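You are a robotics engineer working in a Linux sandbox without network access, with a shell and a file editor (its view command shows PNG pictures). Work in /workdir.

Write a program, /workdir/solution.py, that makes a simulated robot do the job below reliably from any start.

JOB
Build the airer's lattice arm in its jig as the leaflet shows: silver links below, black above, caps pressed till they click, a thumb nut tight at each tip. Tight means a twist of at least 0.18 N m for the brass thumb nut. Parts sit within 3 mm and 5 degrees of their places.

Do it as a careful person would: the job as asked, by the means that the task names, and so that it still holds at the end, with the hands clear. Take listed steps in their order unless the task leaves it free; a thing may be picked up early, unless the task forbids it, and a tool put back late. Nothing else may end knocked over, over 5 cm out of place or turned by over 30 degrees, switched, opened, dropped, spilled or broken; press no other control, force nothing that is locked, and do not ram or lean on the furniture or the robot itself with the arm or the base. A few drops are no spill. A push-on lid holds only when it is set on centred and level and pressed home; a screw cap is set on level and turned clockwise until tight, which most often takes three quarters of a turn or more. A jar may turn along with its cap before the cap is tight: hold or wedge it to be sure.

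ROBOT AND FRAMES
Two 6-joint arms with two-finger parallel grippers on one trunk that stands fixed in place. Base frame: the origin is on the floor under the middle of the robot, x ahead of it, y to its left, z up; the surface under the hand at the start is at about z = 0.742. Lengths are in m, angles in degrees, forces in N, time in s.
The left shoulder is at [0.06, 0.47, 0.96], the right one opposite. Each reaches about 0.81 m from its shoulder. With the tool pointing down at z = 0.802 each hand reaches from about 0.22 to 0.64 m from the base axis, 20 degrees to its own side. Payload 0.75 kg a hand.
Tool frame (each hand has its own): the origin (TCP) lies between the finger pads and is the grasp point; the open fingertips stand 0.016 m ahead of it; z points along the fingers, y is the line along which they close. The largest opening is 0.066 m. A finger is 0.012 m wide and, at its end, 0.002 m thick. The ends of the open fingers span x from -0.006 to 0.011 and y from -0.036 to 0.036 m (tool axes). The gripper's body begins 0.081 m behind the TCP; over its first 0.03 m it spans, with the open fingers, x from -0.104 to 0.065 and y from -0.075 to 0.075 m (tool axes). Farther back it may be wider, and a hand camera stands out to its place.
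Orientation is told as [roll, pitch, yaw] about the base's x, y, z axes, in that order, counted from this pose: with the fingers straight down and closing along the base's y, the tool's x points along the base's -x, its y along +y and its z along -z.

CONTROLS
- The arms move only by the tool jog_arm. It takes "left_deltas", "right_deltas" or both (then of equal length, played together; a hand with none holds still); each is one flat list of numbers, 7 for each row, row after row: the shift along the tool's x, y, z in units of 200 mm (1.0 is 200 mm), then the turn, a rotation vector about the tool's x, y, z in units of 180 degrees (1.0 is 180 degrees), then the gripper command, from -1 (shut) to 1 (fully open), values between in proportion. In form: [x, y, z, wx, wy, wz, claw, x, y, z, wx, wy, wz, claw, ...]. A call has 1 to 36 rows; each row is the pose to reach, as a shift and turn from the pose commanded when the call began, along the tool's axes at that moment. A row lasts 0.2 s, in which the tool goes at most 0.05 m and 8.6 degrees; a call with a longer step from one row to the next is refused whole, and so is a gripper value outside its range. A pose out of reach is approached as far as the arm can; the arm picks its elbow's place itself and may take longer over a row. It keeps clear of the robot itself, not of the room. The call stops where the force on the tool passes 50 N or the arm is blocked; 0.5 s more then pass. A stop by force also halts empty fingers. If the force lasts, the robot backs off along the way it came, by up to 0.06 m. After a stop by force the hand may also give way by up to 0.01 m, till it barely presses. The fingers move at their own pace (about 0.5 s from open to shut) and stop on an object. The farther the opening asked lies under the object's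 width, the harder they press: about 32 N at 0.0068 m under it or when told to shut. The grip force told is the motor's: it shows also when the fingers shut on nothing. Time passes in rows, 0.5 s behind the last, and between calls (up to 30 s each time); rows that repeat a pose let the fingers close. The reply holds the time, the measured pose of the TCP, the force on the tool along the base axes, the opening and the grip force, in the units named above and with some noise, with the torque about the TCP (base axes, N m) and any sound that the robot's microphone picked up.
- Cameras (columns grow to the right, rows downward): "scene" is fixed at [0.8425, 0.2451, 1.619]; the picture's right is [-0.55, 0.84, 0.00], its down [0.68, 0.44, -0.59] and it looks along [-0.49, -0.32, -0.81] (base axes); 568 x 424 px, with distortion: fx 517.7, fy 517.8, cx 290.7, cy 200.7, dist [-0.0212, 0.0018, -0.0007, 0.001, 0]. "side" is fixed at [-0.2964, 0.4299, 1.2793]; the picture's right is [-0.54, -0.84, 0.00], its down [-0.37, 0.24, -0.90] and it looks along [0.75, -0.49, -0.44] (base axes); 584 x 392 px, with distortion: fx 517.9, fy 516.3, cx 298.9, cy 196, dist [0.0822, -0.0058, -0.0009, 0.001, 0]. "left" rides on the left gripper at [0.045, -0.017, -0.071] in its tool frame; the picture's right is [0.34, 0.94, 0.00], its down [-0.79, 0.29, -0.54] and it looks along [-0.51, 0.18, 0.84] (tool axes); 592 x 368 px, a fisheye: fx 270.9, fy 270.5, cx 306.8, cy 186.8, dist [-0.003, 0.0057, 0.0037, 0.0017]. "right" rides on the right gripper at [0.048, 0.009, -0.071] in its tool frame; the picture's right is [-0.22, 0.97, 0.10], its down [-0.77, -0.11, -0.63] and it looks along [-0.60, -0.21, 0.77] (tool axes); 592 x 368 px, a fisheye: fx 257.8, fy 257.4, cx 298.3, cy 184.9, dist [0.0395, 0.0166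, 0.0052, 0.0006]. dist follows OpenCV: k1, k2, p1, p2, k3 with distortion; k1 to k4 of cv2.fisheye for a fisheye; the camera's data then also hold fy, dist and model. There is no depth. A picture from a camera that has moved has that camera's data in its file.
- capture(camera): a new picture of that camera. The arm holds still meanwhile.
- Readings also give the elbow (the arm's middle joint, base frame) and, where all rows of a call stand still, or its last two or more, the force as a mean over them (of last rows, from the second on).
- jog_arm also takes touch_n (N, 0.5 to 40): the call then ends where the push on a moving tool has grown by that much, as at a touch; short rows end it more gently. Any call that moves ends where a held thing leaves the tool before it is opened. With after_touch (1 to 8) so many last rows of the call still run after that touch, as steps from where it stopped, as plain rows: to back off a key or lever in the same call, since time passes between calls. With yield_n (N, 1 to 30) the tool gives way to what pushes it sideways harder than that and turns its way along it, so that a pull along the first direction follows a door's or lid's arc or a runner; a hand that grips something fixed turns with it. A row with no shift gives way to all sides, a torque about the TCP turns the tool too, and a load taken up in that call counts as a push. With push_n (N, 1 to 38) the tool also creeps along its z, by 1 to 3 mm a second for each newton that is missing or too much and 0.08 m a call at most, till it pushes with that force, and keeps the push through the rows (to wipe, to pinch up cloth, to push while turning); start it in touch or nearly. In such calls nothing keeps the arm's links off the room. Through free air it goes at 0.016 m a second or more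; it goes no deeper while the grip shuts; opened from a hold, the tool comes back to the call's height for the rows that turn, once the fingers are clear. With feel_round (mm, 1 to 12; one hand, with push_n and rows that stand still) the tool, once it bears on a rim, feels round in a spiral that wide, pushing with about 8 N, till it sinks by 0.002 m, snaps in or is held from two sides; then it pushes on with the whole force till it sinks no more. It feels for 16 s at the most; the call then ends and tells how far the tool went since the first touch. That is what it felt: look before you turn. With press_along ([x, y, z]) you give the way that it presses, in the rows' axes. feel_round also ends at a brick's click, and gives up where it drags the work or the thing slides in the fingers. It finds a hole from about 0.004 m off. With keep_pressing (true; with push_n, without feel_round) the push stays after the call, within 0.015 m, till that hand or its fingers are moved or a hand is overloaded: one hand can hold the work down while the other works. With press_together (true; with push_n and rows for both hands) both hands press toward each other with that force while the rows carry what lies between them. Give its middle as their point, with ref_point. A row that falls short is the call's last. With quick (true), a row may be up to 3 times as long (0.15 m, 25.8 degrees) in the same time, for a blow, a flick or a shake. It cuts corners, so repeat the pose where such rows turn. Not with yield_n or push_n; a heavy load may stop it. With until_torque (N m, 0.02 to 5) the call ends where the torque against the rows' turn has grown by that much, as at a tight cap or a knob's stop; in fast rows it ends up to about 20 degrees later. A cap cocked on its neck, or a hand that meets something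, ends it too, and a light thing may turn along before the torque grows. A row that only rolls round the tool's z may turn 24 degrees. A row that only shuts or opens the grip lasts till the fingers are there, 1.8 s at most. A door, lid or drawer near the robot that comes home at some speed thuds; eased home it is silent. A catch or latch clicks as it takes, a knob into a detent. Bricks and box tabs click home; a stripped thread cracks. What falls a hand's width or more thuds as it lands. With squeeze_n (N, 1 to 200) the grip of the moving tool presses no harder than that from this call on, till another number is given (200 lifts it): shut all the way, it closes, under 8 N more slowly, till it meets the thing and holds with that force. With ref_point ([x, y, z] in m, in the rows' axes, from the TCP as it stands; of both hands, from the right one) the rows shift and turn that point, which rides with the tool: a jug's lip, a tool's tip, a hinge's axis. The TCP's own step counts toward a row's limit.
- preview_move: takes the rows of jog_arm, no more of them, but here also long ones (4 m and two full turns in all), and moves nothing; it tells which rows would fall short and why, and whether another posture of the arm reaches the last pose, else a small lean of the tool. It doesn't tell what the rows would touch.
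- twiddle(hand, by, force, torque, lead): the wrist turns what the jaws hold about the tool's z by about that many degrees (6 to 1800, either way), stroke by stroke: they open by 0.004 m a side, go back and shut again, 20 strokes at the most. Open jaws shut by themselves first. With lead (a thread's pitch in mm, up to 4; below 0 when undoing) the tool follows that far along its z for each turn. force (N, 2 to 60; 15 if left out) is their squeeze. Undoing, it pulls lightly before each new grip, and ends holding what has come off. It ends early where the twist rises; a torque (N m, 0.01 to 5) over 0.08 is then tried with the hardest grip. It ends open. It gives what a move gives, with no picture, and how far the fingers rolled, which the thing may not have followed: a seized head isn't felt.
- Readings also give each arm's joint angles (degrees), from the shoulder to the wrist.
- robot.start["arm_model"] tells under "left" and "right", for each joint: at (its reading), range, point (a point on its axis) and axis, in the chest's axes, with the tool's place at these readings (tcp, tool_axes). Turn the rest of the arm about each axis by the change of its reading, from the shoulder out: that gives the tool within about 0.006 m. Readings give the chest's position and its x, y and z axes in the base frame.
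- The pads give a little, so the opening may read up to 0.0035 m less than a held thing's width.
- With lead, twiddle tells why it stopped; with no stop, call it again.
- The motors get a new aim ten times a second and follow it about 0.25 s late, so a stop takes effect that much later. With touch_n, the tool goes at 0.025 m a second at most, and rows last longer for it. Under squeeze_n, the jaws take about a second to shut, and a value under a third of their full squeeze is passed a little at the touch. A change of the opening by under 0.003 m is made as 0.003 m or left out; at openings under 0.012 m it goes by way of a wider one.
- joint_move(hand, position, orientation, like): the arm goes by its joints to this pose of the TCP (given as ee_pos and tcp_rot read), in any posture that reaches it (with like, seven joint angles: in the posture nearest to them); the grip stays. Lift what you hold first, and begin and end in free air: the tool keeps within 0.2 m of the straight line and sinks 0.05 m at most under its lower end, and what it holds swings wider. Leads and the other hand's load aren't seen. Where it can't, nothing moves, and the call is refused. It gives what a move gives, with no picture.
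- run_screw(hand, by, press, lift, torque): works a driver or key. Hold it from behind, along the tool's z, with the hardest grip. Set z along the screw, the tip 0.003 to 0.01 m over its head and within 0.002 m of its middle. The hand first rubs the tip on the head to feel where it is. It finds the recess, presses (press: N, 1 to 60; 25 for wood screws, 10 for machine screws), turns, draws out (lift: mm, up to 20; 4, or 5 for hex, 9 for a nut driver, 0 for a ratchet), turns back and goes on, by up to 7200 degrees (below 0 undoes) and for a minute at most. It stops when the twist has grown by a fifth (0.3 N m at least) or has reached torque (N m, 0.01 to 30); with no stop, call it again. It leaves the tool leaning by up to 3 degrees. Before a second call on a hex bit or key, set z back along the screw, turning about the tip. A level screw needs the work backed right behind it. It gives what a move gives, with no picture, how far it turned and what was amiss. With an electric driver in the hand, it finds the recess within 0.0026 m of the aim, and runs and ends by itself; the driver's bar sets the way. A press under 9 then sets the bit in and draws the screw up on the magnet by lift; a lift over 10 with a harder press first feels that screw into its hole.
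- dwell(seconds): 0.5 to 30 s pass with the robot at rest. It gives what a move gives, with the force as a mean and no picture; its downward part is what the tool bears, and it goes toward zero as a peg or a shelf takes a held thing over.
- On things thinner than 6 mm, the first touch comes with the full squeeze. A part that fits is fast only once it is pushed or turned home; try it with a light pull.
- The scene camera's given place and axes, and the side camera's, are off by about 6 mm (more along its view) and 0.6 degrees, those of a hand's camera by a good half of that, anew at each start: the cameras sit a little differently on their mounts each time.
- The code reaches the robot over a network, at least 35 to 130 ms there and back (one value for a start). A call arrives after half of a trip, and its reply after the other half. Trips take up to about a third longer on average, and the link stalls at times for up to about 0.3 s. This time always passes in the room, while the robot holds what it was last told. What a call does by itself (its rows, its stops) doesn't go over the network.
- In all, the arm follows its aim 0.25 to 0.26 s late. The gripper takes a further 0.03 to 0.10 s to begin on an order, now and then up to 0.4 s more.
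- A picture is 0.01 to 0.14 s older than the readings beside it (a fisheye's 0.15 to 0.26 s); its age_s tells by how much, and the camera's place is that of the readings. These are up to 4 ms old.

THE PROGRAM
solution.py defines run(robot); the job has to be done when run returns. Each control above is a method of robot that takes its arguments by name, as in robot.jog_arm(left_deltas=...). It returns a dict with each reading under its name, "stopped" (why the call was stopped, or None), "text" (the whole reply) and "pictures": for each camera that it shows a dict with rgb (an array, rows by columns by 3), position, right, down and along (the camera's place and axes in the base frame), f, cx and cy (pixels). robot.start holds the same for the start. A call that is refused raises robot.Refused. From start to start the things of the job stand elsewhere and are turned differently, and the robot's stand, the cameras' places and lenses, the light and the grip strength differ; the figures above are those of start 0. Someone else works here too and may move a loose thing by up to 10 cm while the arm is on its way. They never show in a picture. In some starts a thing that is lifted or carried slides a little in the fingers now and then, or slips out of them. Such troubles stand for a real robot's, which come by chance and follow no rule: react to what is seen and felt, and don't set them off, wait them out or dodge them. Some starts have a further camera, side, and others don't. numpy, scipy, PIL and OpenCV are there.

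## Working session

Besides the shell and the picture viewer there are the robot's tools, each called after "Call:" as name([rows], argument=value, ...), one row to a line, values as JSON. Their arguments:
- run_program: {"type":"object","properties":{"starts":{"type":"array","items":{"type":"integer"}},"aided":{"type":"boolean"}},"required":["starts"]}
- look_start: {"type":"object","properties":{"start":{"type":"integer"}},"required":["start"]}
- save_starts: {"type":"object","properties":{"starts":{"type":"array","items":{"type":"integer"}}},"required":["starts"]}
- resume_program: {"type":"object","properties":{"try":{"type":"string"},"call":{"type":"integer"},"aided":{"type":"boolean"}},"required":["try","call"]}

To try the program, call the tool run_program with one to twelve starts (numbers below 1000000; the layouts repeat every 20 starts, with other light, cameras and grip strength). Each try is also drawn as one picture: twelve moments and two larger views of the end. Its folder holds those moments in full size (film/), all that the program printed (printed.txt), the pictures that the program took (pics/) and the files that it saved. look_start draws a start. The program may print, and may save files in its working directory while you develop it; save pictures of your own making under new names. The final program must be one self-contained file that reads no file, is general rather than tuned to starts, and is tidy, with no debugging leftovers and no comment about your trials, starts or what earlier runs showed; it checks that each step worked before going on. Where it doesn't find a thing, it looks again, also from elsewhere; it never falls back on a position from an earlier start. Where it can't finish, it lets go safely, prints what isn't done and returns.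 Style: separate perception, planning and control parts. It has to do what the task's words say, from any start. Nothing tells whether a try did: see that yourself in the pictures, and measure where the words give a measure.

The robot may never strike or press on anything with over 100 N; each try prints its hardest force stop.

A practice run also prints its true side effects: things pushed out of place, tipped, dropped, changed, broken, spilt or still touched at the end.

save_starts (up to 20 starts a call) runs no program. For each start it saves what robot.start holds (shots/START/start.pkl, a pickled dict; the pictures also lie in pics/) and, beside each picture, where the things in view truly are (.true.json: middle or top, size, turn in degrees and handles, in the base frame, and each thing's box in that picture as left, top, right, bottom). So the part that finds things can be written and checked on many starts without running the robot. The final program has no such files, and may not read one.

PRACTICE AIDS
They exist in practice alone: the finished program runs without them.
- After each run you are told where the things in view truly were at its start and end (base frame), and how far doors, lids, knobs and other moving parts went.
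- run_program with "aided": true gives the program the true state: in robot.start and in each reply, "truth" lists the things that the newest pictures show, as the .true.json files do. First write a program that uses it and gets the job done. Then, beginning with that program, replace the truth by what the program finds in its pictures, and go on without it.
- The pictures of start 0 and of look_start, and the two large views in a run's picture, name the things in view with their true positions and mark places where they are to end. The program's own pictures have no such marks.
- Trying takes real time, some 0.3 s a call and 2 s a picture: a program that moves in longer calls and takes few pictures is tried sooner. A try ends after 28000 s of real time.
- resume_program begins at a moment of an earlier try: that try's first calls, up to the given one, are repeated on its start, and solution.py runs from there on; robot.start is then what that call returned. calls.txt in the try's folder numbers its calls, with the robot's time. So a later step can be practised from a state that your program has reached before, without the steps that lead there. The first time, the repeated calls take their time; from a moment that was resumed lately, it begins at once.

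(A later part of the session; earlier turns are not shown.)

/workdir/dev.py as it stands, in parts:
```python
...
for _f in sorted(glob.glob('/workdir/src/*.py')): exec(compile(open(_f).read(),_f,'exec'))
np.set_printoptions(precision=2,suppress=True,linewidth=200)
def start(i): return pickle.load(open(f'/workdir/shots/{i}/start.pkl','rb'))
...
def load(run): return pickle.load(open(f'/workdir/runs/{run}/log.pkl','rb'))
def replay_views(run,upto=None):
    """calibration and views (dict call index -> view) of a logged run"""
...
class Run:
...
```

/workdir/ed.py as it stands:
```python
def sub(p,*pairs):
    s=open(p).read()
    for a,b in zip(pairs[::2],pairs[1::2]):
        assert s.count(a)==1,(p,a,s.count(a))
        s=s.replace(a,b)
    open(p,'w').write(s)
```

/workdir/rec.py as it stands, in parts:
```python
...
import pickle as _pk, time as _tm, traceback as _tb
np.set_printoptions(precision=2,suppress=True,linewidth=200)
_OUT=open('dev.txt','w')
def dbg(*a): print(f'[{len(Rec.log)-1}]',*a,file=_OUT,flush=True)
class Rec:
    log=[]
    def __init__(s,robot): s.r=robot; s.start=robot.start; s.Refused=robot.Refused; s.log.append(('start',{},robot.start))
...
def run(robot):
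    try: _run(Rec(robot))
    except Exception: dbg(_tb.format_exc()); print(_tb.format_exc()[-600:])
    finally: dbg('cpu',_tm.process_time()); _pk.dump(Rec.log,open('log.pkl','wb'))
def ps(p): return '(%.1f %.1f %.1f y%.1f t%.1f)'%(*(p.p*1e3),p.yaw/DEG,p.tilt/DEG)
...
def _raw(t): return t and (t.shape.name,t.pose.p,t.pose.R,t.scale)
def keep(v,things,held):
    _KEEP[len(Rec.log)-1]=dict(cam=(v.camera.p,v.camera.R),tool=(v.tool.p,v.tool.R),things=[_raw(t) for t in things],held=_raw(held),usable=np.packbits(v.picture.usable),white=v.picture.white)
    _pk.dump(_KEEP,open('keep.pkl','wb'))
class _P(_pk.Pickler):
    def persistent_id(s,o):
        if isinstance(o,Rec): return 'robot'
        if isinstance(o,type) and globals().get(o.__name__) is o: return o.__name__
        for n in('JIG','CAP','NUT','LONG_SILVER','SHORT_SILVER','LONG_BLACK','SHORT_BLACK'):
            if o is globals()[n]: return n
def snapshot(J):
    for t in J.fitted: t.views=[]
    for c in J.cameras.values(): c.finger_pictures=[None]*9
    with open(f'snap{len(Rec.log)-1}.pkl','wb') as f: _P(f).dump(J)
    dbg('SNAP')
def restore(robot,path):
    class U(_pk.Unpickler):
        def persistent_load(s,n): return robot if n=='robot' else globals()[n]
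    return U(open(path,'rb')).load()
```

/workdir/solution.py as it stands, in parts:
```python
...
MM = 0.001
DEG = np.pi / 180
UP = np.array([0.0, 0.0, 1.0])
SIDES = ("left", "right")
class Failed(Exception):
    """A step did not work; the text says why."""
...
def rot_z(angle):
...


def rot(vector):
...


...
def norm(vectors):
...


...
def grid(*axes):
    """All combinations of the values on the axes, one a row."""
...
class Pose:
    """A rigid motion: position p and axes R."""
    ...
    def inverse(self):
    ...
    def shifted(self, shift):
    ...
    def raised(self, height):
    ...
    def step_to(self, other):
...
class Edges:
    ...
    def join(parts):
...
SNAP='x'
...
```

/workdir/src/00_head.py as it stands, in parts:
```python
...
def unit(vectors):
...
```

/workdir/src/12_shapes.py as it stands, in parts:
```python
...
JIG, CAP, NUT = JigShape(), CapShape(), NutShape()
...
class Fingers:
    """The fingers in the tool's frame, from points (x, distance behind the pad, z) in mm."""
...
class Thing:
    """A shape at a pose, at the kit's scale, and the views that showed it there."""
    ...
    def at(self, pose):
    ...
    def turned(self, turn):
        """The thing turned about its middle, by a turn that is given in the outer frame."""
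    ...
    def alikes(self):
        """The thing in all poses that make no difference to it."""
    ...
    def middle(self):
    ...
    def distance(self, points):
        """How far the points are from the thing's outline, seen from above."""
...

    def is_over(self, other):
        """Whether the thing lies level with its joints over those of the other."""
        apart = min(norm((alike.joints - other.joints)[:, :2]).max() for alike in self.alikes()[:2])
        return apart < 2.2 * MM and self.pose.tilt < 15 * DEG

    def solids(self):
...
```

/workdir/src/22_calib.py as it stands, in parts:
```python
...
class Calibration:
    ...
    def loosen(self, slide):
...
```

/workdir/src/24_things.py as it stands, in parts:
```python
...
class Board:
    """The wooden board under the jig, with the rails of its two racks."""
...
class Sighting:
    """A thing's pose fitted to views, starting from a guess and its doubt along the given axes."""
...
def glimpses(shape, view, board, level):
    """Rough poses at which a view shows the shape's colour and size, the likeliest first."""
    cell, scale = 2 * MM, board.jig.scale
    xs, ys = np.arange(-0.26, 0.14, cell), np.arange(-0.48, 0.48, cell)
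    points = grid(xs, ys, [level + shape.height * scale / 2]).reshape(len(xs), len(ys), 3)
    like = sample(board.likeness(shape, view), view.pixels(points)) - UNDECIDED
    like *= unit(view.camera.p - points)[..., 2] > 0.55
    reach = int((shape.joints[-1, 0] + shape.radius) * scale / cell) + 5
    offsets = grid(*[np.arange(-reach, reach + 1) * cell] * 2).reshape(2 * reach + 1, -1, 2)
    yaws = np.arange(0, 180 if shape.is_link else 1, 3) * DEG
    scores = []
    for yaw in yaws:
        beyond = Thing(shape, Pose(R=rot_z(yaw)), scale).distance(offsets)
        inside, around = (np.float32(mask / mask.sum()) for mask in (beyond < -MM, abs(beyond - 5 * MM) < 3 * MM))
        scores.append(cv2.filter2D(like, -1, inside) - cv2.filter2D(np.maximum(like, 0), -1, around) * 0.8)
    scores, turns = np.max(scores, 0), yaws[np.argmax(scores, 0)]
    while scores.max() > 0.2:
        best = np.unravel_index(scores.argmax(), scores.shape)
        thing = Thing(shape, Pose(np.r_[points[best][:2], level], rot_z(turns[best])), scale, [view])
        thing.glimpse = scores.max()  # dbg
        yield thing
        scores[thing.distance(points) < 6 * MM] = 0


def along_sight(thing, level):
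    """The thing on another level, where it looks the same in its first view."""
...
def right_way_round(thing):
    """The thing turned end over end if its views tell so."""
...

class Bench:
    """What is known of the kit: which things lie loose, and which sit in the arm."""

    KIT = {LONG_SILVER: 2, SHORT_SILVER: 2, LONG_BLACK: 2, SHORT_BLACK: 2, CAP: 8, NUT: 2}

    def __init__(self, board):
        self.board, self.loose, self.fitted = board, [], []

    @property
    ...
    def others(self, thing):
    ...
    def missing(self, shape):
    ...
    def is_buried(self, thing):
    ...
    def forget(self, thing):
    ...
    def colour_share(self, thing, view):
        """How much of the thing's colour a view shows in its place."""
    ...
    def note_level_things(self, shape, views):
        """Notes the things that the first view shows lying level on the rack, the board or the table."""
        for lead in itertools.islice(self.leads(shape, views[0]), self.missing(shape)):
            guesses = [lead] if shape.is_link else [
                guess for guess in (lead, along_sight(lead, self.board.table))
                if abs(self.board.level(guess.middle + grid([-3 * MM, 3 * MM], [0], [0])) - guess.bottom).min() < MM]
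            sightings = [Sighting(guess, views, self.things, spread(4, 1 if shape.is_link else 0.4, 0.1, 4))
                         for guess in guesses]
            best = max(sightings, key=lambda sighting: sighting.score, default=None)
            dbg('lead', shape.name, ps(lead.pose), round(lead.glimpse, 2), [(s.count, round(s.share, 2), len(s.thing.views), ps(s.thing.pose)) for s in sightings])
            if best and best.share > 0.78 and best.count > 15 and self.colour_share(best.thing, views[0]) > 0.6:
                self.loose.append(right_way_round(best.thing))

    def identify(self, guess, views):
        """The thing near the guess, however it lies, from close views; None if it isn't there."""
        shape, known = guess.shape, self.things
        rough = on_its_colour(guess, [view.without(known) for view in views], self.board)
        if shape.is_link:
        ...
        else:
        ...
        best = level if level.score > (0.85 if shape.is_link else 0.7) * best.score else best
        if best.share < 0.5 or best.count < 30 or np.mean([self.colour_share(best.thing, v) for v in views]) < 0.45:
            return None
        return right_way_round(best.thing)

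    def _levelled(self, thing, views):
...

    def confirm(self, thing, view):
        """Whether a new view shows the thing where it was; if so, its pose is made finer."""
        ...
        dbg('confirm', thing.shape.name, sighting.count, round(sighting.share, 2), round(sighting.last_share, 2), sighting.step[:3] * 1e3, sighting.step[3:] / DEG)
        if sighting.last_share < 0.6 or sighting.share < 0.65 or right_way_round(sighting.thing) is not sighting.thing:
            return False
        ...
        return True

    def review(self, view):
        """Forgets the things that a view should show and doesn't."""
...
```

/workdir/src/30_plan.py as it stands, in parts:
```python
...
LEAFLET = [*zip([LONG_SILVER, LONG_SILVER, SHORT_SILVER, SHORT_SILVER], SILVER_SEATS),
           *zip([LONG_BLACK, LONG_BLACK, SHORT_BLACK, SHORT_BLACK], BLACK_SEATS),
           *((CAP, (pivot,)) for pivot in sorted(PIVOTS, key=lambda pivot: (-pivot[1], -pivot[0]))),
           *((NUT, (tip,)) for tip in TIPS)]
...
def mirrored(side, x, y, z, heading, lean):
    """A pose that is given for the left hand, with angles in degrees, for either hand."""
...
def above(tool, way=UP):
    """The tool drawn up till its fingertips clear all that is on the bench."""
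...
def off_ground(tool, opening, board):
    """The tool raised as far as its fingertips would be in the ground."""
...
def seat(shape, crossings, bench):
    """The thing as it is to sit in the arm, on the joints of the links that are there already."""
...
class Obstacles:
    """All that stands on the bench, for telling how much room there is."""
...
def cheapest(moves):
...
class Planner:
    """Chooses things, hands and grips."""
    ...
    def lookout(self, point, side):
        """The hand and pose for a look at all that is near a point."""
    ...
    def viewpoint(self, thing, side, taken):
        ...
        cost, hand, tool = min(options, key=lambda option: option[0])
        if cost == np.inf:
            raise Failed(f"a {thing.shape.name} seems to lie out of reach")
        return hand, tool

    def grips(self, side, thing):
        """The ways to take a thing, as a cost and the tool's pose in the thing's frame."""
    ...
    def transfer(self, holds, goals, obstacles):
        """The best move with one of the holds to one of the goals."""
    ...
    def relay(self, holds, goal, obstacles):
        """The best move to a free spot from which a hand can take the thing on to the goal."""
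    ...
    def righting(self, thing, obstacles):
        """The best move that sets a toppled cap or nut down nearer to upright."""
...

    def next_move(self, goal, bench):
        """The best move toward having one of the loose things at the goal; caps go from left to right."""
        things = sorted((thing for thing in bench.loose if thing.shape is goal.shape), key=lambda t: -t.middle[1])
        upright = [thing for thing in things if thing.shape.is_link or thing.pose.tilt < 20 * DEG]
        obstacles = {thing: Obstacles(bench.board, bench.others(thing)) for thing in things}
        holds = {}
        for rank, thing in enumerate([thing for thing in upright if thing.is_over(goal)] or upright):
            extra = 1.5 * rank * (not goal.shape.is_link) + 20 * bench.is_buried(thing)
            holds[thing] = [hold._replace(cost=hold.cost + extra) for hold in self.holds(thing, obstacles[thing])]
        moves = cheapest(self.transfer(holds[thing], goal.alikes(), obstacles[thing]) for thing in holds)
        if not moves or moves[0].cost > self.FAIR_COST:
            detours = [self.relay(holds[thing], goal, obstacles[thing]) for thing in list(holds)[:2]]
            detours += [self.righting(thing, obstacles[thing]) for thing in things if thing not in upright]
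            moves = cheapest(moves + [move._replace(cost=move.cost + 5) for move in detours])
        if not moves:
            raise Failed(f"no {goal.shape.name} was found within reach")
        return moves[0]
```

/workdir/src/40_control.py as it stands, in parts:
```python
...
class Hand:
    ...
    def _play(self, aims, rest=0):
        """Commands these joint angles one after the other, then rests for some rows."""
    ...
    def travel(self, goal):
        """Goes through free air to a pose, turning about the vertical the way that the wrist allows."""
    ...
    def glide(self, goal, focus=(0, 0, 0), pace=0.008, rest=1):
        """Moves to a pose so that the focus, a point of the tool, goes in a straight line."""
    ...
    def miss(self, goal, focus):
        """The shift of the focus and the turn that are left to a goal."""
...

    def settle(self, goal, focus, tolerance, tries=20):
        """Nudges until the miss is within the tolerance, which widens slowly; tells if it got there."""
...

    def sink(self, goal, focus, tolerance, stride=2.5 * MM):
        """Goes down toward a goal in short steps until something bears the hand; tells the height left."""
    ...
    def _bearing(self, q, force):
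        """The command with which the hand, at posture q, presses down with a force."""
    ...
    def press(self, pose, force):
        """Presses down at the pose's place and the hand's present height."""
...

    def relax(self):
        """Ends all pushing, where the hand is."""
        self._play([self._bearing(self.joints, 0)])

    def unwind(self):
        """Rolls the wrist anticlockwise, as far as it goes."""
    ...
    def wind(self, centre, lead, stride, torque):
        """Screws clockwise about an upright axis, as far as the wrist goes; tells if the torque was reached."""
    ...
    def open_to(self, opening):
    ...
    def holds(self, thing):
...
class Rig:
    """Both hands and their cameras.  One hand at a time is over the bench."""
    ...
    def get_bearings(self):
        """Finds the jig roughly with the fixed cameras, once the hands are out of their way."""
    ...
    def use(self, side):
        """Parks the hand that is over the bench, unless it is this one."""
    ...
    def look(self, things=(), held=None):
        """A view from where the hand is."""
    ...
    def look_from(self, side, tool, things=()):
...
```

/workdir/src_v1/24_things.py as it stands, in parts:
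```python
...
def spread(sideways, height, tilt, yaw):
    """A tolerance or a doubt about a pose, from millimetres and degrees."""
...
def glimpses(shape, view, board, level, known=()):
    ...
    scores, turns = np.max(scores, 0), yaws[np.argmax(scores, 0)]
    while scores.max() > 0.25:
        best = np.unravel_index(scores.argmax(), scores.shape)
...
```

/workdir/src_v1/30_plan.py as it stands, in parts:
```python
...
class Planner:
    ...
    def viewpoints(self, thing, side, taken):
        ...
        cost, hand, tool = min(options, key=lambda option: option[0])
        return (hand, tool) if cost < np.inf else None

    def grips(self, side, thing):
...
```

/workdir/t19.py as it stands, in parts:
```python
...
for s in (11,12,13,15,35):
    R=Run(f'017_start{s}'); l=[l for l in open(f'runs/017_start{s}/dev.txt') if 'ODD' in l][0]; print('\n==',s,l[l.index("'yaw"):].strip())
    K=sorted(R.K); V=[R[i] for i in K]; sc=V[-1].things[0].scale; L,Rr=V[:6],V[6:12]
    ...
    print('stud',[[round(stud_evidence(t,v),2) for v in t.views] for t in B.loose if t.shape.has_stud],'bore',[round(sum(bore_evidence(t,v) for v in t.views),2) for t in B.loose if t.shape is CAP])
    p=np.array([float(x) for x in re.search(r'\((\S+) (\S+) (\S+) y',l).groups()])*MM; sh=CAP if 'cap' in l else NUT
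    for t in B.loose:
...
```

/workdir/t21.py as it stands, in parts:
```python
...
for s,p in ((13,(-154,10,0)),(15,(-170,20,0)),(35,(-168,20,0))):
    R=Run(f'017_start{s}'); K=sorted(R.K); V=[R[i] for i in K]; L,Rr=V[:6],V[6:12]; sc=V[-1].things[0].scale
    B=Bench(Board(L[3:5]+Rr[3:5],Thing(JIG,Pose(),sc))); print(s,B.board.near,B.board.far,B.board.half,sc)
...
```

```bash
cd /workdir && cat > src/50_job.py <<'E'
# =============================================================================
# The job
# =============================================================================

class Scout:
    """Takes the cameras round to find the things."""

    OVER_JIG = [(-0.01, 0.05, 0.12, -45, 22), (0, 0.12, 0.09, -90, 15), (0, 0.15, 0.08, 45, 0)]
    OVER_KIT = [(-0.13, 0.07, 0.17, 0, -6), (-0.03, 0.28, 0.18, 0, -16), (-0.04, 0.34, 0.14, -90, 0)]
    ROUND = grid([-0.16, 0], [-0.36, -0.22, -0.07, 0.07, 0.22, 0.36], [0])

    def __init__(self, rig, planner):
        self.rig, self.planner, self.bench = rig, planner, None

    def survey(self):
        """Calibrates both hands over the jig, and finds the board and the kit."""
        left, right = ([self.rig.look_from(side, mirrored(side, *pose))
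                        for pose in self.OVER_JIG + self.OVER_KIT][len(self.OVER_JIG):] for side in SIDES)
        overviews = left[:2] + right[:2]
        self.bench = Bench(Board(overviews, self.rig.calibration.jig))
        for shape in Bench.KIT:
            for views in (left[1:], right[1:]) if shape.is_link else (overviews, right[:2] + left[:2]):
                self.bench.note_level_things(shape, views)
            self._follow_leads(shape, overviews, [])
        return self.bench

    def _follow_leads(self, shape, views, tried):
        """Has a close look at the likeliest places in the views while things of this shape are missing."""
        count = self.bench.missing(shape)
        leads = [lead for view in views for lead in itertools.islice(self.bench.leads(shape, view), 2 * count)]
        for score, lead in sorted(leads, key=lambda lead: -lead[0]):
            known = [other for other in self.bench.things + tried if other.shape is shape]
            if self.bench.missing(shape) and all(norm((lead.middle - other.middle)[:2]) > 0.01 for other in known):
                dbg('follow', shape.name, ps(lead.pose), round(score, 2))
                tried.append(lead)
                self.inspect(lead)

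    def inspect(self, guess):
        """Looks closely at a place, and notes the thing if it lies there."""
        views = []
        for _ in range(2 if guess.shape.is_link else 3):
            viewpoint = self.planner.viewpoint(guess, self.rig.side, views)
            if not viewpoint:
                return
            views.append(self.rig.look_from(*viewpoint, self.bench.things))
            if len(views) == 1:
                leads = itertools.islice(self.bench.leads(guess.shape, views[0]), 8)
                guess = min((lead for _, lead in leads if guess.distance(lead.middle) < 0.02), default=None,
                            key=lambda lead: norm(lead.middle - guess.middle))
                if not guess:
                    return
        self.bench.identify(guess, views)

    def search(self, near):
        """Looks round a point, and then farther and farther from it, until nothing is missing."""
        tried = []
        for point in [near, *sorted(self.ROUND, key=lambda point: norm(point - near))]:
            view = self.rig.look_from(*self.planner.lookout(point, self.rig.side), self.bench.things)
            self.bench.review(view)
            for shape in Bench.KIT:
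                self._follow_leads(shape, [view], tried)
            if not any(map(self.bench.missing, Bench.KIT)):
                return

    def seated_link(self, goal):
        """The link as two views show it in its seat, or None if it doesn't sit there."""
        things = self.bench.things + [goal]
        views = [self.rig.look(things)]
        views.append(self.rig.look_from(*self.planner.viewpoint(goal, self.rig.side, views), things))
        return self.bench.seated(goal, views)


class Fitter:
    """Takes a thing, brings it to its place and fixes it there."""

    CLICK_FORCES = range(2, 35, 4)
    TIGHT = 0.32
    FEELERS = np.array([(0, 0, 0), (0, 0, 0), (1, 0, 0), (0, 1, 0), (-1, 0, 0), (0, -1, 0)]) * 0.8 * MM

    def __init__(self, rig, planner, bench):
        self.rig, self.planner, self.bench = rig, planner, bench
        self.held = self.origin = None

    def _confirm(self, thing, least_share):
        if not self.bench.confirm(thing, self.rig.look(self.bench.things), least_share):
            self.bench.forget(thing)
            raise Failed(f"the {thing.shape.name} is not where it was seen")

    def take(self, move):
        """Shuts the fingers on the thing, with a look from above and another from close by."""
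        self.rig.use(move.side)
        hand, thing, opening = self.rig.hand, move.thing, Planner.opening(move.thing)
        thing.pose = move.start.pose

        def tool():
            return off_ground(thing.pose @ move.grip, opening, self.bench.board)

        hand.travel(above(tool() @ Pose((0.015 * thing.shape.is_link, 0, 0))))
        self._confirm(thing, 0.5)
        hand.open_to(opening)
        hand.glide(tool().raised(16 * MM))
        hand.settle(tool().raised(16 * MM), Fingers.PAD, spread(1.2, 3, 1.5, 1.5))
        self._confirm(thing, 0.35)
        self.bench.forget(thing)
        hand.glide(tool().raised(3 * MM), pace=4 * MM)
        hand.settle(tool(), Fingers.PAD, spread(0.6, 0.5, 1, 1))
        if norm(hand.miss(tool(), Fingers.PAD)[:3]) > 2.5 * MM:
            raise Failed(f"the fingers did not get round the {thing.shape.name}")
        before = hand.pose
        hand.open_to(0)
        dbg('shut', round(hand.opening * 1e3, 1), round(thing.width * 1e3, 1), hand.miss(tool(), Fingers.PAD)[:3] * 1e3)
        if not hand.holds(thing):
            raise Failed(f"the fingers missed the {thing.shape.name}")
        self.held = pinched(thing, before.raised(min(0, hand.pose.p[2] - before.p[2])))

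    def _track(self):
        """Checks that the thing is still in the fingers, and sees how it sits there."""
        if not self.rig.hand.holds(self.held):
            raise Failed(f"the {self.held.shape.name} slipped out of the fingers")
        self.held = in_hand(self.held, self.rig.look(self.bench.things, self.held))

    def _tool_at(self, goal):
        return goal.pose @ self.held.pose.inverse()

    def bring(self, goal, snug):
        """Lifts the held thing and lowers it at the goal; a snug goal has pins or sockets to meet."""
        hand = self.rig.hand
        self.origin = hand.pose
        hand.glide(self.origin.raised(12 * MM), pace=4 * MM)
        self._track()
        hand.glide(above(self.origin))
        hand.travel(above(self._tool_at(goal)))
        entry = Obstacles(self.bench.board, self.bench.things).entry(goal)
        tolerance = spread(0.4, 1, 0.8, 0.35) if goal.shape.is_link else spread(0.35, 1, 1.5, 10)
        tolerance = tolerance * (1 if snug else 3)
        for feeler in self.FEELERS:
            hand.glide(self._tool_at(goal).raised(entry + 7 * MM), self.held.pose.p)
            self._track()
            tool, focus = self._tool_at(goal).shifted(feeler), self.held.pose.p
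            hand.settle(tool.raised(entry + 4.5 * MM), focus, 2 * tolerance)
            hand.settle(tool.raised(entry + 2.5 * MM), focus, tolerance)
            left = hand.sink(tool, focus, tolerance)
            dbg('left', round(left * 1e3, 1), 'entry', round(entry * 1e3, 1))
            if left < goal.shape.slack or not snug:
                self._track()  # dbg
                self.origin = None
                return
        raise Failed(f"the {goal.shape.name} did not go down in its place")

    def click(self):
        """Presses the held cap harder and harder until it snaps on."""
        hand, microphone = self.rig.hand, self.rig.microphone
        pose = hand.pose
        for force in self.CLICK_FORCES:
            if microphone.clicks > 0:
                break
            hand.press(pose, force)
            dbg('  press', force, hand.miss(pose, Fingers.PAD)[:3] * 1e3, hand.force)

    def tighten(self, goal):
        """Runs the held nut down its stud, stroke by stroke; tells if it got tight on the link."""
        hand = self.rig.hand
        grip = self.planner.grips(hand.side, goal)[0][1]
        hand.press(hand.pose, 0)
        centre = hand.pose(self.held.pose.p)
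        self.held = goal.at(grip.inverse())
        for _ in range(14):
            hand.open_to(0.05)
            hand.unwind()
            guess = goal.at(Pose(np.r_[goal.pose.p[:2], centre[2]]))
            sighting = Sighting(guess, [self.rig.look(self.bench.things + [guess])], (), spread(0.5, 3, 0.5, 1))
            dbg('NUT', ps(sighting.thing.pose), ps(goal.pose), sighting.count, round(sighting.share, 2))
            if sighting.share < 0.4:
                return False
            centre = sighting.thing.pose.p
            hand.settle(Pose(centre, rot_z((hand.pose @ self.held.pose).yaw)) @ grip, self.held.pose.p,
                        spread(0.5, 0.7, 1, 5))
            hand.open_to(0)
            if not hand.holds(goal):
                return False
            nearly_down = centre[2] - goal.pose.p[2] < 3.2 * MM
            if hand.wind(centre, NUT.lead, (14 if nearly_down else 40) * DEG, self.TIGHT) and nearly_down:
                return True
        return False

    def release(self):
        """Opens the fingers and draws them up; gives the thing that they held, as it was left."""
        hand = self.rig.hand
        tool, held, self.held, self.origin = hand.pose, self.held, None, None
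        if held:
            hand.press(tool, 2 * (held.shape is CAP))
        hand.open_to(Planner.opening(held) if held else hand.opening + 6 * MM)
        hand.glide(tool.raised(20 * MM), pace=5 * MM)
        hand.claw = 1.0
        hand.glide(above(tool.raised(22 * MM)), rest=2)
        self.rig.calibration.loosen(0.5 * MM)
        return held and Thing(held.shape, tool @ held.pose, held.scale)

    def let_go(self):
        """Frees the hand after a trouble; a thing that it carries goes back where it came from."""
        hand, origin, self.origin = self.rig.hand, self.origin, None
        if origin and hand.holds(self.held):
            hand.glide(above(hand.pose))
            hand.travel(above(origin))
            hand.glide(origin.raised(10 * MM))
            hand.sink(origin, Fingers.PAD, spread(1, 1, 2, 2))
        self.release()


class Job:
    """Follows the leaflet step by step."""

    ATTEMPTS = 9

    def __init__(self, robot):
        self.troubles = Failed, robot.Refused
        self.rig = Rig(robot)
        self.planner = Planner(self.rig.calibration)
        self.scout = Scout(self.rig, self.planner)
        self.bench = self.fitter = None
        self.open_steps = list(LEAFLET)

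    def build(self):
        self.rig.get_bearings()
        self.bench = self.scout.survey()
        self.fitter = Fitter(self.rig, self.planner, self.bench)
        self.go_on()  # dbg

    def go_on(self):  # dbg
        while self.open_steps:
            snapshot(self)  # dbg
            self._do_step(*self.open_steps[0])
            del self.open_steps[0]

    def _do_step(self, shape, crossings):
        """Tries a step until it is done; after a trouble it frees the hand and looks where things are now."""
        trouble = None
        for _ in range(self.ATTEMPTS):
            try:
                if trouble:
                    self.fitter.let_go()
                if trouble or self.bench.missing(shape):
                    self.scout.search(self.rig.hand.pose.p)
                trouble = None
                if self._advance(seat(shape, crossings, self.bench)):
                    return
            except self.troubles as error:
                dbg('!!! TROUBLE', error)
                trouble = error
        raise Failed(trouble or f"no {shape.name} could be brought to its place")

    def _advance(self, goal):
        """Makes the next move toward a goal; tells if a thing now sits there as it should."""
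        move = self.planner.next_move(goal, self.bench)
        final = move.goal.sits_in(goal)
        dbg('=== PLAN', goal.shape.name, move.side, round(move.cost, 1), 'lean', round(180 - move.grip.tilt / DEG), move.grip.p * 1e3, final, ps(move.start.pose), ps(move.goal.pose))
        self.fitter.take(move)
        self.rig.microphone.clicks = 0
        if not move.start.sits_in(goal):
            self.fitter.bring(move.goal, snug=final)
        if not final:
            self.scout.inspect(self.fitter.release())
            return False
        self.bench.fitted.append(self._fix(move.goal))
        return True

    def _fix(self, goal):
        """Finishes the fitting of the held thing, lets go of it and checks it."""
        if goal.shape.is_link:
            self.fitter.release()
            link = self.scout.seated_link(goal)
            if not link:
                raise Failed(f"the {goal.shape.name} does not sit in its place")
            return link
        if goal.shape is CAP:
            self.fitter.click()
            cap = self.fitter.release()
            if self.rig.microphone.clicks <= 0:
                self.bench.loose.append(cap)
                raise Failed("a cap did not click")
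        else:
            tight = self.fitter.tighten(goal)
            self.fitter.release()
            if not tight:
                raise Failed("a thumb nut did not get tight")
        return goal

    def withdraw(self):
        if self.fitter:
            self.fitter.let_go()
        self.rig.use(None)


def run(robot):
    job = Job(robot)
    for part in (job.build, job.withdraw):
        try:
            part()
        except job.troubles as trouble:
            print(f"Stopped: {trouble}.")
    for shape, crossings in job.open_steps:
        print(f"Not done: the {shape.name} on {', '.join(map(str, crossings))}.")
    if not job.open_steps:
        print("The lattice arm is built: 8 links seated, 8 caps clicked, 2 thumb nuts tight.")
E
python - <<'E'
from ed import sub
sub('src/12_shapes.py',
'''    def is_over(self, other):
        """Whether the thing lies level with its joints over those of the other."""
        apart = min(norm((alike.joints - other.joints)[:, :2]).max() for alike in self.alikes()[:2])
        return apart < 2.2 * MM and self.pose.tilt < 15 * DEG
''','''    def sits_in(self, place):
        """Whether the thing is down in a place, but for its shape's slack."""
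        return self.pose.tilt < 15 * DEG and any(
            norm(apart[:, :2]).max() < 2.2 * MM and abs(apart[:, 2]).max() < self.shape.slack
            for apart in (alike.joints - place.joints for alike in self.alikes()))
''')
sub('src/30_plan.py',
'thing.is_over(goal)','thing.sits_in(goal)',
'''        if cost == np.inf:
            raise Failed(f"a {thing.shape.name} seems to lie out of reach")
        return hand, tool
''','''        return (hand, tool) if cost < np.inf else None
''')
sub('src/40_control.py',
'''    def relax(self):
        """Ends all pushing, where the hand is."""
        self._play([self._bearing(self.joints, 0)])

''','',
'tries=20','tries=16')
sub('src/24_things.py',
'''        thing.glimpse = scores.max()  # dbg
        yield thing
''','''        yield scores.max(), thing
''',
'''Rough poses at which a view shows the shape's colour and size, the likeliest first."""''',
'''Scores and rough poses at which a view shows the shape's colour and size, the best first."""''',
'while scores.max() > 0.2:','while scores.max() > 0.25:',
'for lead in itertools.islice(self.leads(shape, views[0]), self.missing(shape)):','for score, lead in itertools.islice(self.leads(shape, views[0]), self.missing(shape)):',
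'round(lead.glimpse, 2)','round(score, 2)',
'''        """The thing near the guess, however it lies, from close views; None if it isn't there."""''',
'''        """Notes the thing near the guess, however it lies, if close views show it."""''',
'''        if best.share < 0.5 or best.count < 30 or np.mean([self.colour_share(best.thing, v) for v in views]) < 0.45:
            return None
        return right_way_round(best.thing)
''','''        colour = np.mean([self.colour_share(best.thing, view) for view in views])
        dbg('  colour', round(colour, 2), ps(right_way_round(best.thing).pose))
        if best.share > 0.5 and best.count > 30 and colour > 0.45:
            self.loose.append(right_way_round(best.thing))
''',
'def confirm(self, thing, view):','def confirm(self, thing, view, least_share):',
'''        if sighting.last_share < 0.6 or sighting.share < 0.65 or right_way_round(sighting.thing) is not sighting.thing:''',
'''        if sighting.last_share < least_share or right_way_round(sighting.thing) is not sighting.thing:''',
'''    def review(self, view):''','''    def seated(self, goal, views):
        """The link in its seat as the views show it, or None if they don't."""
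        free = Sighting(goal, views, self.things, spread(1.5, 1.5, 1, 1.5))
        level = Sighting(goal, views, self.things, spread(1.5, 0.1, 0.05, 1.5))
        dbg('SEATED', *[(s.count, round(s.share, 2), round(s.last_share, 2), s.step[:3] * 1e3, s.step[3:] / DEG) for s in (free, level)])
        if free.share > 0.55 and free.thing.sits_in(goal) and right_way_round(level.thing) is level.thing:
            return level.thing
        return None

    def review(self, view):''',
'''class Bench:''','''def pinched(thing, tool):
    """The thing in the tool's frame once the fingers have centred it and lined it up."""
    pose = tool.inverse() @ thing.pose
    point = pose.inverse()(Fingers.PAD) * [thing.shape.is_link, 0, 0] + thing.shape.height * thing.scale / 2 * UP
    across = pose.R[:, 1] * np.sign(pose.R[1, 1])
    lined_up = rot(np.cross(across, (0, 1, 0))) @ pose.R
    return thing.at(Pose(pose(point) * [1, 0, 1], lined_up) @ Pose(-point))


def in_hand(held, view):
    """The held thing in the tool's frame as a view shows it; it may have slid between the pads."""
    tool = view.tool
    guess = held.at(tool @ held.pose)
    kept = Sighting(guess, [view], (), spread(0.3, 0.05, 0.05, 0.3), ((2.5, 2),))
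    slide = np.r_[np.array([3, 0.2, 3]) * MM, np.array([0.1, 6, 0.2]) * DEG]
    slid = Sighting(guess, [view], (), slide, ((12, 6), (4, 2)), axes=tool.R)
    dbg('track', kept.count, round(kept.share, 2), kept.step[:3] @ tool.R * 1e3, '| slid', slid.count, round(slid.share, 2), slid.step[:3] * 1e3, slid.step[3:] / DEG, 'SLID' * bool(slid.score > 1.6 * kept.score))
    best = slid if slid.score > 1.6 * kept.score else kept
    return held.at(tool.inverse() @ best.thing.pose)


class Bench:''')
sub('rec.py',
'''def keep(v,things,held):
''','''def keep(rig,v,things,held):
    C=rig.cameras[rig.side]; d=rig.calibration.tool(rig.side,rig.hand.joints).step_to(v.tool)
    dbg('look',rig.side,C.saw_jig,C.fit.count,round(C.fit.share,2),d[:3]*1e3,d[3:]/DEG)
''',
'''    _pk.dump(_KEEP,open('keep.pkl','wb'))
''','',
'''_pk.dump(Rec.log,open('log.pkl','wb'))''','''_pk.dump(Rec.log,open('log.pkl','wb')); _pk.dump(_KEEP,open('keep.pkl','wb'))''',
'''def dbg(*a): print(f'[{len(Rec.log)-1}]',*a,file=_OUT,flush=True)''',
'''def dbg(*a):
    print(f'[{len(Rec.log)-1}]',*a,file=_OUT,flush=True)
    if a[0]=='!!! TROUBLE': print(len(Rec.log)-1,*a[1:])''',
'precision=2,',"precision=2,legacy='1.25',")
s=open('rec.py').read()
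a=s.index('class _P('); 
s=s[:a]+'''class _P(_pk.Pickler):
    def persistent_id(s,o):
        if isinstance(o,Rec): return 'robot'
        if o is s.refused: return 'refused'
        if isinstance(o,type) and globals().get(o.__name__) is o: return o.__name__
        if isinstance(o,np.ndarray) and o.size>1e5:
            if id(o) not in _BIG: _BIG[id(o)]=(len(_BIG),o); np.savez_compressed(f'big{len(_BIG)-1}.npz',a=np.clip(o+.5*(o.dtype!=np.uint8),0,255).astype(np.uint8))
            return ('big',_BIG[id(o)][0],str(o.dtype))
        for n in('JIG','CAP','NUT','LONG_SILVER','SHORT_SILVER','LONG_BLACK','SHORT_BLACK'):
            if o is globals()[n]: return n
_BIG={}
def snapshot(J):
    with open(f'snap{len(Rec.log)-1}.pkl','wb') as f: p=_P(f); p.refused=J.troubles[1]; p.dump(J)
    dbg('SNAP',18-len(J.open_steps))
def restore(robot,path):
    class U(_pk.Unpickler):
        def persistent_load(s,n):
            if isinstance(n,tuple): return np.load(path[:path.rindex('/')]+f'/big{n[1]}.npz')['a'].astype(n[2])
            return robot if n=='robot' else robot.Refused if n=='refused' else globals()[n]
    return U(open(path,'rb')).load()
if globals().get('SNAP'):
    def _run(robot):
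        J=restore(robot,SNAP); J.open_steps=J.open_steps[:STEPS]
        try: J.go_on()
        finally: J.withdraw()
'''
open('rec.py','w').write(s)
E
cat > mk.sh <<'E'
#!/bin/bash
# mk.sh dev [SNAP STEPS] | mk.sh final
if [ "$1" = final ]; then
  cat src/*.py | grep -v -E '^\s*dbg\(|# dbg$' | cat -s | python -c "
import sys,re
s=sys.stdin.read()
s=re.sub(r'\n\n(?=(class |def |# ====.*\n# [A-Z]))','\n\n\n',s)
s=re.sub(r'(\n    [^\n]*\n)\n(?=[A-Za-z#])(?!class |def )',lambda m:m.group(1)+'\n\n',s)
open('solution.py','w').write(s)"
else (cat src/*.py; echo "SNAP='$2'; STEPS=${3:-99}"; cat rec.py) > solution.py; fi
python -c "import ast;ast.parse(open('solution.py').read())"
E
./mk.sh dev; df -h /workdir | tail -1; python -c "import pyflakes" ; python -c "import pycodestyle"
```

```text
/dev/vda        252G  2.9G   79G   4% /Traceback (most recent call last):
  File "<string>", line 1, in <module>
    import pyflakes
ModuleNotFoundError: No module named 'pyflakes'
Traceback (most recent call last):
  File "<string>", line 1, in <module>
    import pycodestyle
ModuleNotFoundError: No module named 'pycodestyle'
```

```bash
cd /workdir && sed -i "s/precision=2,suppress/precision=2,legacy='1.25',suppress/" dev.py && cat > t22.py <<'E'
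from dev import *
import re,time
for s in map(int,sys.argv[1:]):
    cal,_,_=replay_views(f'017_start{s}')
    R=Run(f'017_start{s}'); l=[l for l in open(f'runs/017_start{s}/dev.txt') if 'ODD' in l][0]; print('\n==',s)
    K=sorted(R.K); V=[R[i] for i in K]; sc=V[-1].things[0].scale; left,right=V[3:6],V[9:12]; ov=left[:2]+right[:2]
    B=Bench(Board(ov,Thing(JIG,Pose(),sc))); t0=time.time()
    p=np.array([float(x) for x in re.search(r'\((\S+) (\S+) (\S+) y',l).groups()])*MM; sh=CAP if 'cap' in l else NUT
    vs=[V[-2],V[-1],V[-3]]; g=min((g for _,g in B.leads(sh,vs[0])),key=lambda g:norm(g.middle-p)); B.identify(g,vs); print([ps(t.pose) for t in B.loose])
    for shape in Bench.KIT:
        for views in (left[1:], right[1:]) if shape.is_link else (ov, right[:2] + left[:2]): B.note_level_things(shape, views)
        leads=sorted([l for v in ov for l in itertools.islice(B.leads(shape,v),2*B.missing(shape))],key=lambda l:-l[0])
        if leads: print(shape.name,[(round(a,2),ps(b.pose)) for a,b in leads]); t=leads[0][1]; B.loose.append(t if shape.is_link else along_sight(t,B.board.level(t.middle)))
    print({sh.name:B.missing(sh) for sh in B.KIT},round(time.time()-t0,1)); P=Planner(cal)
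    for shape,c in LEAFLET:
        for k in range(4):
            t0=time.time(); goal=seat(shape,c,B); m=P.next_move(goal,B); final=m.goal.sits_in(goal)
            print(shape.name,c[0],m.side,round(m.cost,1),'lean',round(180-m.grip.tilt/DEG),round(180-(m.start.pose@m.grip).tilt/DEG),round(180-(m.goal.pose@m.grip).tilt/DEG),m.grip.p*1e3,ps(m.start.pose),'' if final else ps(m.goal.pose),round(Obstacles(B.board,B.others(m.thing)).entry(m.goal)*1e3,1),round(time.time()-t0,1))
            B.forget(m.thing); t=m.goal
            if final: B.fitted.append(t); break
            if not shape.is_link:
                ax=unit(np.cross(UP,t.pose.R[:,2])); t=t.turned(rot(ax*((np.pi/2 if t.pose.tilt>.8 else 0)-t.pose.tilt))); t=t.at(t.pose.raised(B.board.level(t.middle)-t.bottom))
            B.loose.append(t)
E
python t22.py 11 15 > /tmp/a.txt 2>&1 & python t22.py 12 13 35 2>&1 | grep -v -e 'link (' -e 'lean 0 0 0'; wait; cat /tmp/a.txt
```

```text
== 12
['(-169.1 64.5 -10.1 y-59.7 t91.0)']
{'long silver link': 0, 'short silver link': 0, 'long black link': 0, 'short black link': 0, 'cap': 0, 'thumb nut': 0} 5.0
cap (1, 0) left 3.6 lean 20 20 20 [-1.15  0.   20.02] (-111.3 -9.1 -7.5 y-60.0 t0.0)  11.5 0.3
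cap (-1, 0) right 0.9 lean 10 10 10 [ 1.32  0.   19.31] (-182.6 -56.6 -19.4 y60.0 t0.0)  11.5 0.2
cap (0, -1) right 0.7 lean 10 10 10 [ 1.32  0.   19.31] (-113.6 -85.2 -7.7 y45.0 t0.0)  11.5 0.1
cap (1, -2) right 0.8 lean 10 10 10 [ 1.32  0.   19.31] (-114.7 -122.1 -7.7 y45.0 t0.0)  11.5 0.1
cap (-1, -2) right 12.8 lean 51 40 30 [-11.06   0.33  11.07] (-169.1 64.5 -10.1 y-59.7 t91.0) (-131.7 -42.5 -4.8 y-38.2 t21.0) 4.0 0.3

== 13
['(-173.5 -161.8 -11.2 y-119.2 t87.2)']
cap [(0.58, '(-154.0 10.0 -7.1 y0.0 t0.0)'), (0.54, '(-154.0 12.0 -7.1 y0.0 t0.0)')]
{'long silver link': 0, 'short silver link': 0, 'long black link': 0, 'short black link': 0, 'cap': 0, 'thumb nut': 0} 5.0
cap (1, 2) left 2.4 lean 15 15 15 [-0.    0.   19.73] (-99.7 144.6 -7.2 y-45.0 t0.0)  10.8 0.5
cap (0, 1) left 2.3 lean 15 15 15 [-0.    0.   19.73] (-101.9 18.6 -7.2 y-60.0 t0.0)  10.8 0.4
cap (1, 0) right 2.5 lean 20 20 20 [-1.3   0.   20.02] (-154.0 10.0 -7.1 y60.0 t0.0)  10.8 0.3
cap (-1, 0) right 0.5 lean 10 10 10 [ 1.24  0.   19.31] (-91.0 -26.9 -7.3 y60.0 t0.0)  10.8 0.2
cap (0, -1) right 0.2 lean 5 5 5 [ 2.41  0.   18.77] (-144.6 -88.0 -7.2 y60.0 t0.0)  10.8 0.1
cap (1, -2) right 0.1 lean 5 5 5 [ 2.41  0.   18.77] (-97.1 -93.7 -7.2 y60.0 t0.0)  10.8 0.1
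cap (-1, -2) right 11.6 lean 57 30 40 [-7.65  0.68 15.32] (-173.5 -161.8 -11.2 y-119.2 t87.2) (-125.8 50.2 -5.0 y85.3 t17.2) 4.0 0.1
cap (-1, -2) right 0.5 lean 10 10 10 [ 1.24  0.   19.31] (-125.5 52.0 -7.1 y70.1 t0.0)  10.8 0.1

== 35
['(-213.1 -141.7 -9.9 y-92.9 t94.3)']
cap [(0.6, '(-168.0 22.0 -7.6 y0.0 t0.0)'), (0.59, '(-168.0 18.0 -7.6 y0.0 t0.0)')]
{'long silver link': 0, 'short silver link': 0, 'long black link': 0, 'short black link': 0, 'cap': 0, 'thumb nut': 0} 5.1
cap (1, 2) left 1.6 lean 10 10 10 [ 1.32  0.   19.31] (-176.2 135.9 -19.4 y-30.0 t0.0)  11.5 0.6
cap (0, 1) left 3.1 lean 10 10 10 [ 1.32  0.   19.31] (-103.3 9.6 -7.7 y-60.0 t0.0)  11.5 0.5
cap (1, 0) right 4.9 lean 25 25 25 [-2.45  0.   20.17] (-101.9 -49.9 -7.7 y45.0 t0.0)  11.5 0.4
cap (-1, 0) right 2.0 lean 10 10 10 [ 1.32  0.   19.31] (-137.6 -51.8 -7.6 y60.0 t0.0)  11.5 0.3
cap (0, -1) right 1.9 lean 5 5 5 [ 2.45  0.   18.77] (-119.1 -90.8 -7.7 y60.0 t0.0)  11.5 0.2
cap (1, -2) right 6.8 lean 35 35 35 [-5.14  0.   20.07] (-167.8 20.0 -19.4 y0.0 t0.0)  11.5 0.2
cap (-1, -2) right 14.5 lean 54 40 30 [11.17 -1.71 10.44] (-213.1 -141.7 -9.9 y-92.9 t94.3) (-122.2 -30.2 -4.4 y149.6 t24.3) 4.0 0.1

== 11
['(-164.2 201.0 -12.1 y-159.7 t45.0)']
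short silver link [(0.43, '(-104.0 300.0 7.4 y84.0 t0.0)'), (0.4, '(-102.0 308.0 7.4 y87.0 t0.0)'), (0.39, '(-200.0 414.0 7.4 y3.0 t0.0)'), (0.37, '(-210.0 406.0 7.4 y114.0 t0.0)')]
cap [(0.6, '(-168.0 -30.0 -6.6 y0.0 t0.0)'), (0.58, '(-166.0 -34.0 -6.6 y0.0 t0.0)'), (0.57, '(-164.0 -22.0 -6.6 y0.0 t0.0)')]
{'long silver link': 0, 'short silver link': 0, 'long black link': 0, 'short black link': 0, 'cap': 0, 'thumb nut': 0} 6.9
long silver link (-1, 0) left 4.3 lean 30 30 30 [-45.31   0.    13.18] (9.6 301.8 7.4 y-91.8 t0.0)  4.2 0.2
long silver link (-1, 2) left 1.1 lean 10 10 10 [-41.1    0.    13.29] (-37.4 295.7 7.8 y-89.8 t0.0)  4.2 0.1
short silver link (-1, -2) left 6.3 lean 0 0 0 [ 1.14  0.   12.6 ] (-70.4 304.7 8.3 y-90.0 t0.0) (-135.7 124.0 -1.7 y-90.0 t0.0) 4.0 4.0
short silver link (-1, -2) right 1.0 lean 10 10 10 [ 0.9   0.   13.29] (-135.7 124.0 -1.7 y-90.0 t0.0)  4.2 0.3
short silver link (1, 2) left 0.6 lean 10 10 10 [ 0.9   0.   13.29] (-104.0 300.0 7.4 y84.0 t0.0)  4.2 0.1
long black link (-1, 0) right 0.4 lean 5 5 5 [-35.29   0.    13.01] (22.2 -305.9 6.8 y77.0 t0.0)  13.8 0.2
long black link (-1, -2) right 0.5 lean 0 0 0 [-39.06   0.    12.6 ] (-18.2 -303.7 8.3 y73.5 t0.0)  13.8 0.1
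short black link (-1, 2) right 3.1 lean 25 25 25 [-3.87  0.   13.4 ] (-64.8 -303.8 7.3 y93.8 t0.0)  16.3 0.2
short black link (1, -2) right 0.4 lean 0 0 0 [ 1.14  0.   12.6 ] (-118.3 -301.4 7.3 y99.4 t0.0)  16.3 0.1
cap (1, 2) left 2.6 lean 15 15 15 [-0.12  0.   19.73] (-99.9 75.7 -6.8 y-60.0 t0.0)  10.0 0.7
cap (-1, 2) left 0.6 lean 0 0 0 [ 3.5  0.  18.1] (-157.0 66.0 -6.7 y-60.0 t0.0)  10.0 0.5
cap (0, 1) right 1.0 lean 10 10 10 [ 1.17  0.   19.31] (-134.2 52.3 -6.7 y60.0 t0.0)  10.0 0.5
cap (1, 0) right 0.6 lean 10 10 10 [ 1.17  0.   19.31] (-93.2 43.4 -6.9 y60.0 t0.0)  10.0 0.4
cap (-1, 0) right 0.0 lean 0 0 0 [ 3.5  0.  18.1] (-89.0 -1.0 -6.8 y60.0 t0.0)  10.0 0.3
cap (0, -1) right 1.7 lean 0 0 0 [ 3.5  0.  18.1] (-173.1 -67.6 -18.3 y0.0 t0.0)  10.0 0.3
cap (1, -2) right 1.5 lean 0 0 0 [ 3.5  0.  18.1] (-90.5 -131.2 -6.7 y45.0 t0.0)  10.0 0.2
cap (-1, -2) right 2.6 lean 20 20 20 [-1.46  0.   20.02] (-167.5 -34.1 -18.4 y0.0 t0.0)  10.0 0.1
thumb nut (0, 3) right 5.3 lean 0 0 0 [ 3.5  0.  19.1] (-101.8 -179.7 -6.7 y45.0 t0.0) (-119.7 76.0 -6.6 y60.0 t0.0) 4.0 0.5
thumb nut (0, 3) left 0.2 lean 0 0 0 [ 3.5  0.  19.1] (-119.7 76.0 -6.6 y-60.0 t0.0)  12.5 0.0
thumb nut (0, -3) left 23.5 lean 5 40 0 [-4.26  1.4  16.68] (-164.2 201.0 -12.1 y-159.7 t45.0) (-111.4 87.6 -5.6 y138.2 t5.0) 4.0 0.1
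thumb nut (0, -3) right 0.5 lean 0 0 0 [ 3.5  0.  19.1] (-111.7 88.0 -6.6 y63.2 t0.0)  12.5 0.0

== 15
['(-189.2 -156.7 -4.5 y-176.0 t180.0)']
cap [(0.59, '(-170.0 22.0 -7.6 y0.0 t0.0)'), (0.53, '(-170.0 18.0 -7.6 y0.0 t0.0)')]
{'long silver link': 0, 'short silver link': 0, 'long black link': 0, 'short black link': 0, 'cap': 0, 'thumb nut': 0} 5.2
long silver link (-1, 0) left 2.5 lean 20 20 20 [-49.49   0.    13.49] (24.4 306.8 6.9 y-96.5 t0.0)  4.8 0.2
long silver link (-1, 2) left 0.4 lean 0 0 0 [-39.97   0.    12.6 ] (-14.5 295.5 7.4 y-97.7 t0.0)  4.8 0.1
short silver link (-1, -2) left 6.4 lean 0 0 0 [ 0.78  0.   12.6 ] (-131.0 309.1 7.2 y72.4 t0.0) (-136.3 28.0 -2.0 y-90.0 t0.0) 4.0 3.2
short silver link (-1, -2) right 0.7 lean 5 5 5 [ 0.2   0.   13.01] (-136.3 28.0 -2.0 y-90.0 t0.0)  4.8 0.3
short silver link (1, 2) left 0.9 lean 0 0 0 [ 4.65  0.   12.6 ] (-65.3 306.9 6.9 y-102.7 t0.0)  4.8 0.1
long black link (-1, 0) right 1.9 lean 20 20 20 [-43.86   0.    13.49] (26.1 -294.9 5.6 y99.4 t0.0)  15.9 0.2
long black link (-1, -2) right 0.3 lean 0 0 0 [-39.97   0.    12.6 ] (-19.6 -296.7 5.2 y92.8 t0.0)  15.9 0.1
short black link (-1, 2) right 6.4 lean 5 5 5 [-0.15  0.   13.01] (-67.7 -302.5 5.8 y-74.5 t0.0) (-136.3 28.0 -7.6 y90.0 t0.0) 4.0 4.2
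short black link (-1, 2) left 0.5 lean 0 0 0 [ 0.78  0.   12.6 ] (-136.3 28.0 -7.6 y-90.0 t0.0)  18.7 0.3
short black link (1, -2) right 3.8 lean 15 15 15 [-2.12  0.   13.45] (-115.2 -303.0 5.4 y-58.1 t0.0)  18.7 0.1
cap (1, 2) left 1.6 lean 10 10 10 [ 1.32  0.   19.31] (-176.5 136.0 -19.4 y-30.0 t0.0)  11.5 0.6
cap (-1, 2) left 0.5 lean 0 0 0 [ 3.5  0.  18.1] (-121.4 110.7 -7.6 y-45.0 t0.0)  11.5 0.5
cap (0, 1) left 2.0 lean 10 10 10 [ 1.32  0.   19.31] (-169.8 20.4 -19.4 y0.0 t0.0)  11.5 0.5
cap (1, 0) right 3.3 lean 25 25 25 [-2.45  0.   20.17] (-103.4 9.7 -7.9 y60.0 t0.0)  11.5 0.3
cap (-1, 0) right 0.5 lean 10 10 10 [ 1.32  0.   19.31] (-102.0 -49.9 -7.8 y60.0 t0.0)  11.5 0.2
cap (0, -1) right 0.4 lean 5 5 5 [ 2.45  0.   18.77] (-137.7 -51.8 -7.8 y60.0 t0.0)  11.5 0.1
cap (1, -2) right 0.4 lean 5 5 5 [ 2.45  0.   18.77] (-119.2 -90.8 -7.7 y60.0 t0.0)  11.5 0.1
cap (-1, -2) left 11.5 lean 140 40 30 [ 1.92  4.23 -4.35] (-189.2 -156.7 -4.5 y-176.0 t180.0) (-134.5 -20.0 4.2 y81.2 t110.0) 4.0 0.2
cap (-1, -2) right 17.5 lean 70 20 40 [ 3.94  8.66 13.82] (-134.9 -20.0 0.1 y90.0 t90.0) (-110.7 37.1 -3.7 y-128.5 t30.0) 4.0 0.1
cap (-1, -2) right 0.5 lean 10 10 10 [ 1.32  0.   19.31] (-112.3 40.0 -7.6 y54.5 t0.0)  11.5 0.1
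thumb nut (0, 3) left 0.1 lean 0 0 0 [ 3.5  0.  19.1] (-131.4 223.5 -7.5 y-45.0 t0.0)  14.3 0.0
thumb nut (0, -3) right 0.0 lean 0 0 0 [ 3.5  0.  19.1] (-107.1 -187.0 -7.7 y45.0 t0.0)  14.3 0.0
```

```bash
cd /workdir && python - <<'E'
from ed import sub
s=open('src/30_plan.py').read()
a=s.index('    def next_move')
s=s[:a]+'''    def next_move(self, goal, bench):
        """The best move toward having a loose thing at the goal.

        Toppled caps and nuts are righted first, and caps are used from left to right.
        """
        things = sorted((thing for thing in bench.loose if thing.shape is goal.shape), key=lambda t: -t.middle[1])
        choices = []
        for rank, thing in enumerate([thing for thing in things if thing.sits_in(goal)] or things):
            obstacles = Obstacles(bench.board, bench.others(thing))
            if thing.shape.is_link or thing.pose.tilt < 20 * DEG:
                extra = 1.5 * rank * (not goal.shape.is_link) + 20 * bench.is_buried(thing)
                choices.append(([hold._replace(cost=hold.cost + extra) for hold in self.holds(thing, obstacles)],
                                obstacles))
            elif (move := self.righting(thing, obstacles)).cost < np.inf:
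                return move
        moves = cheapest(self.transfer(holds, goal.alikes(), obstacles) for holds, obstacles in choices)
        if not moves or moves[0].cost > self.FAIR_COST:
            relays = [self.relay(holds, goal, obstacles) for holds, obstacles in choices[:2]]
            moves = cheapest(moves + [relay._replace(cost=relay.cost + 5) for relay in relays])
        if not moves:
            raise Failed(f"no {goal.shape.name} was found within reach")
        return moves[0]


'''
open('src/30_plan.py','w').write(s)
sub('src/50_job.py','ATTEMPTS = 9','ATTEMPTS = 12')
E
./mk.sh dev
```

```text
(no output)
```

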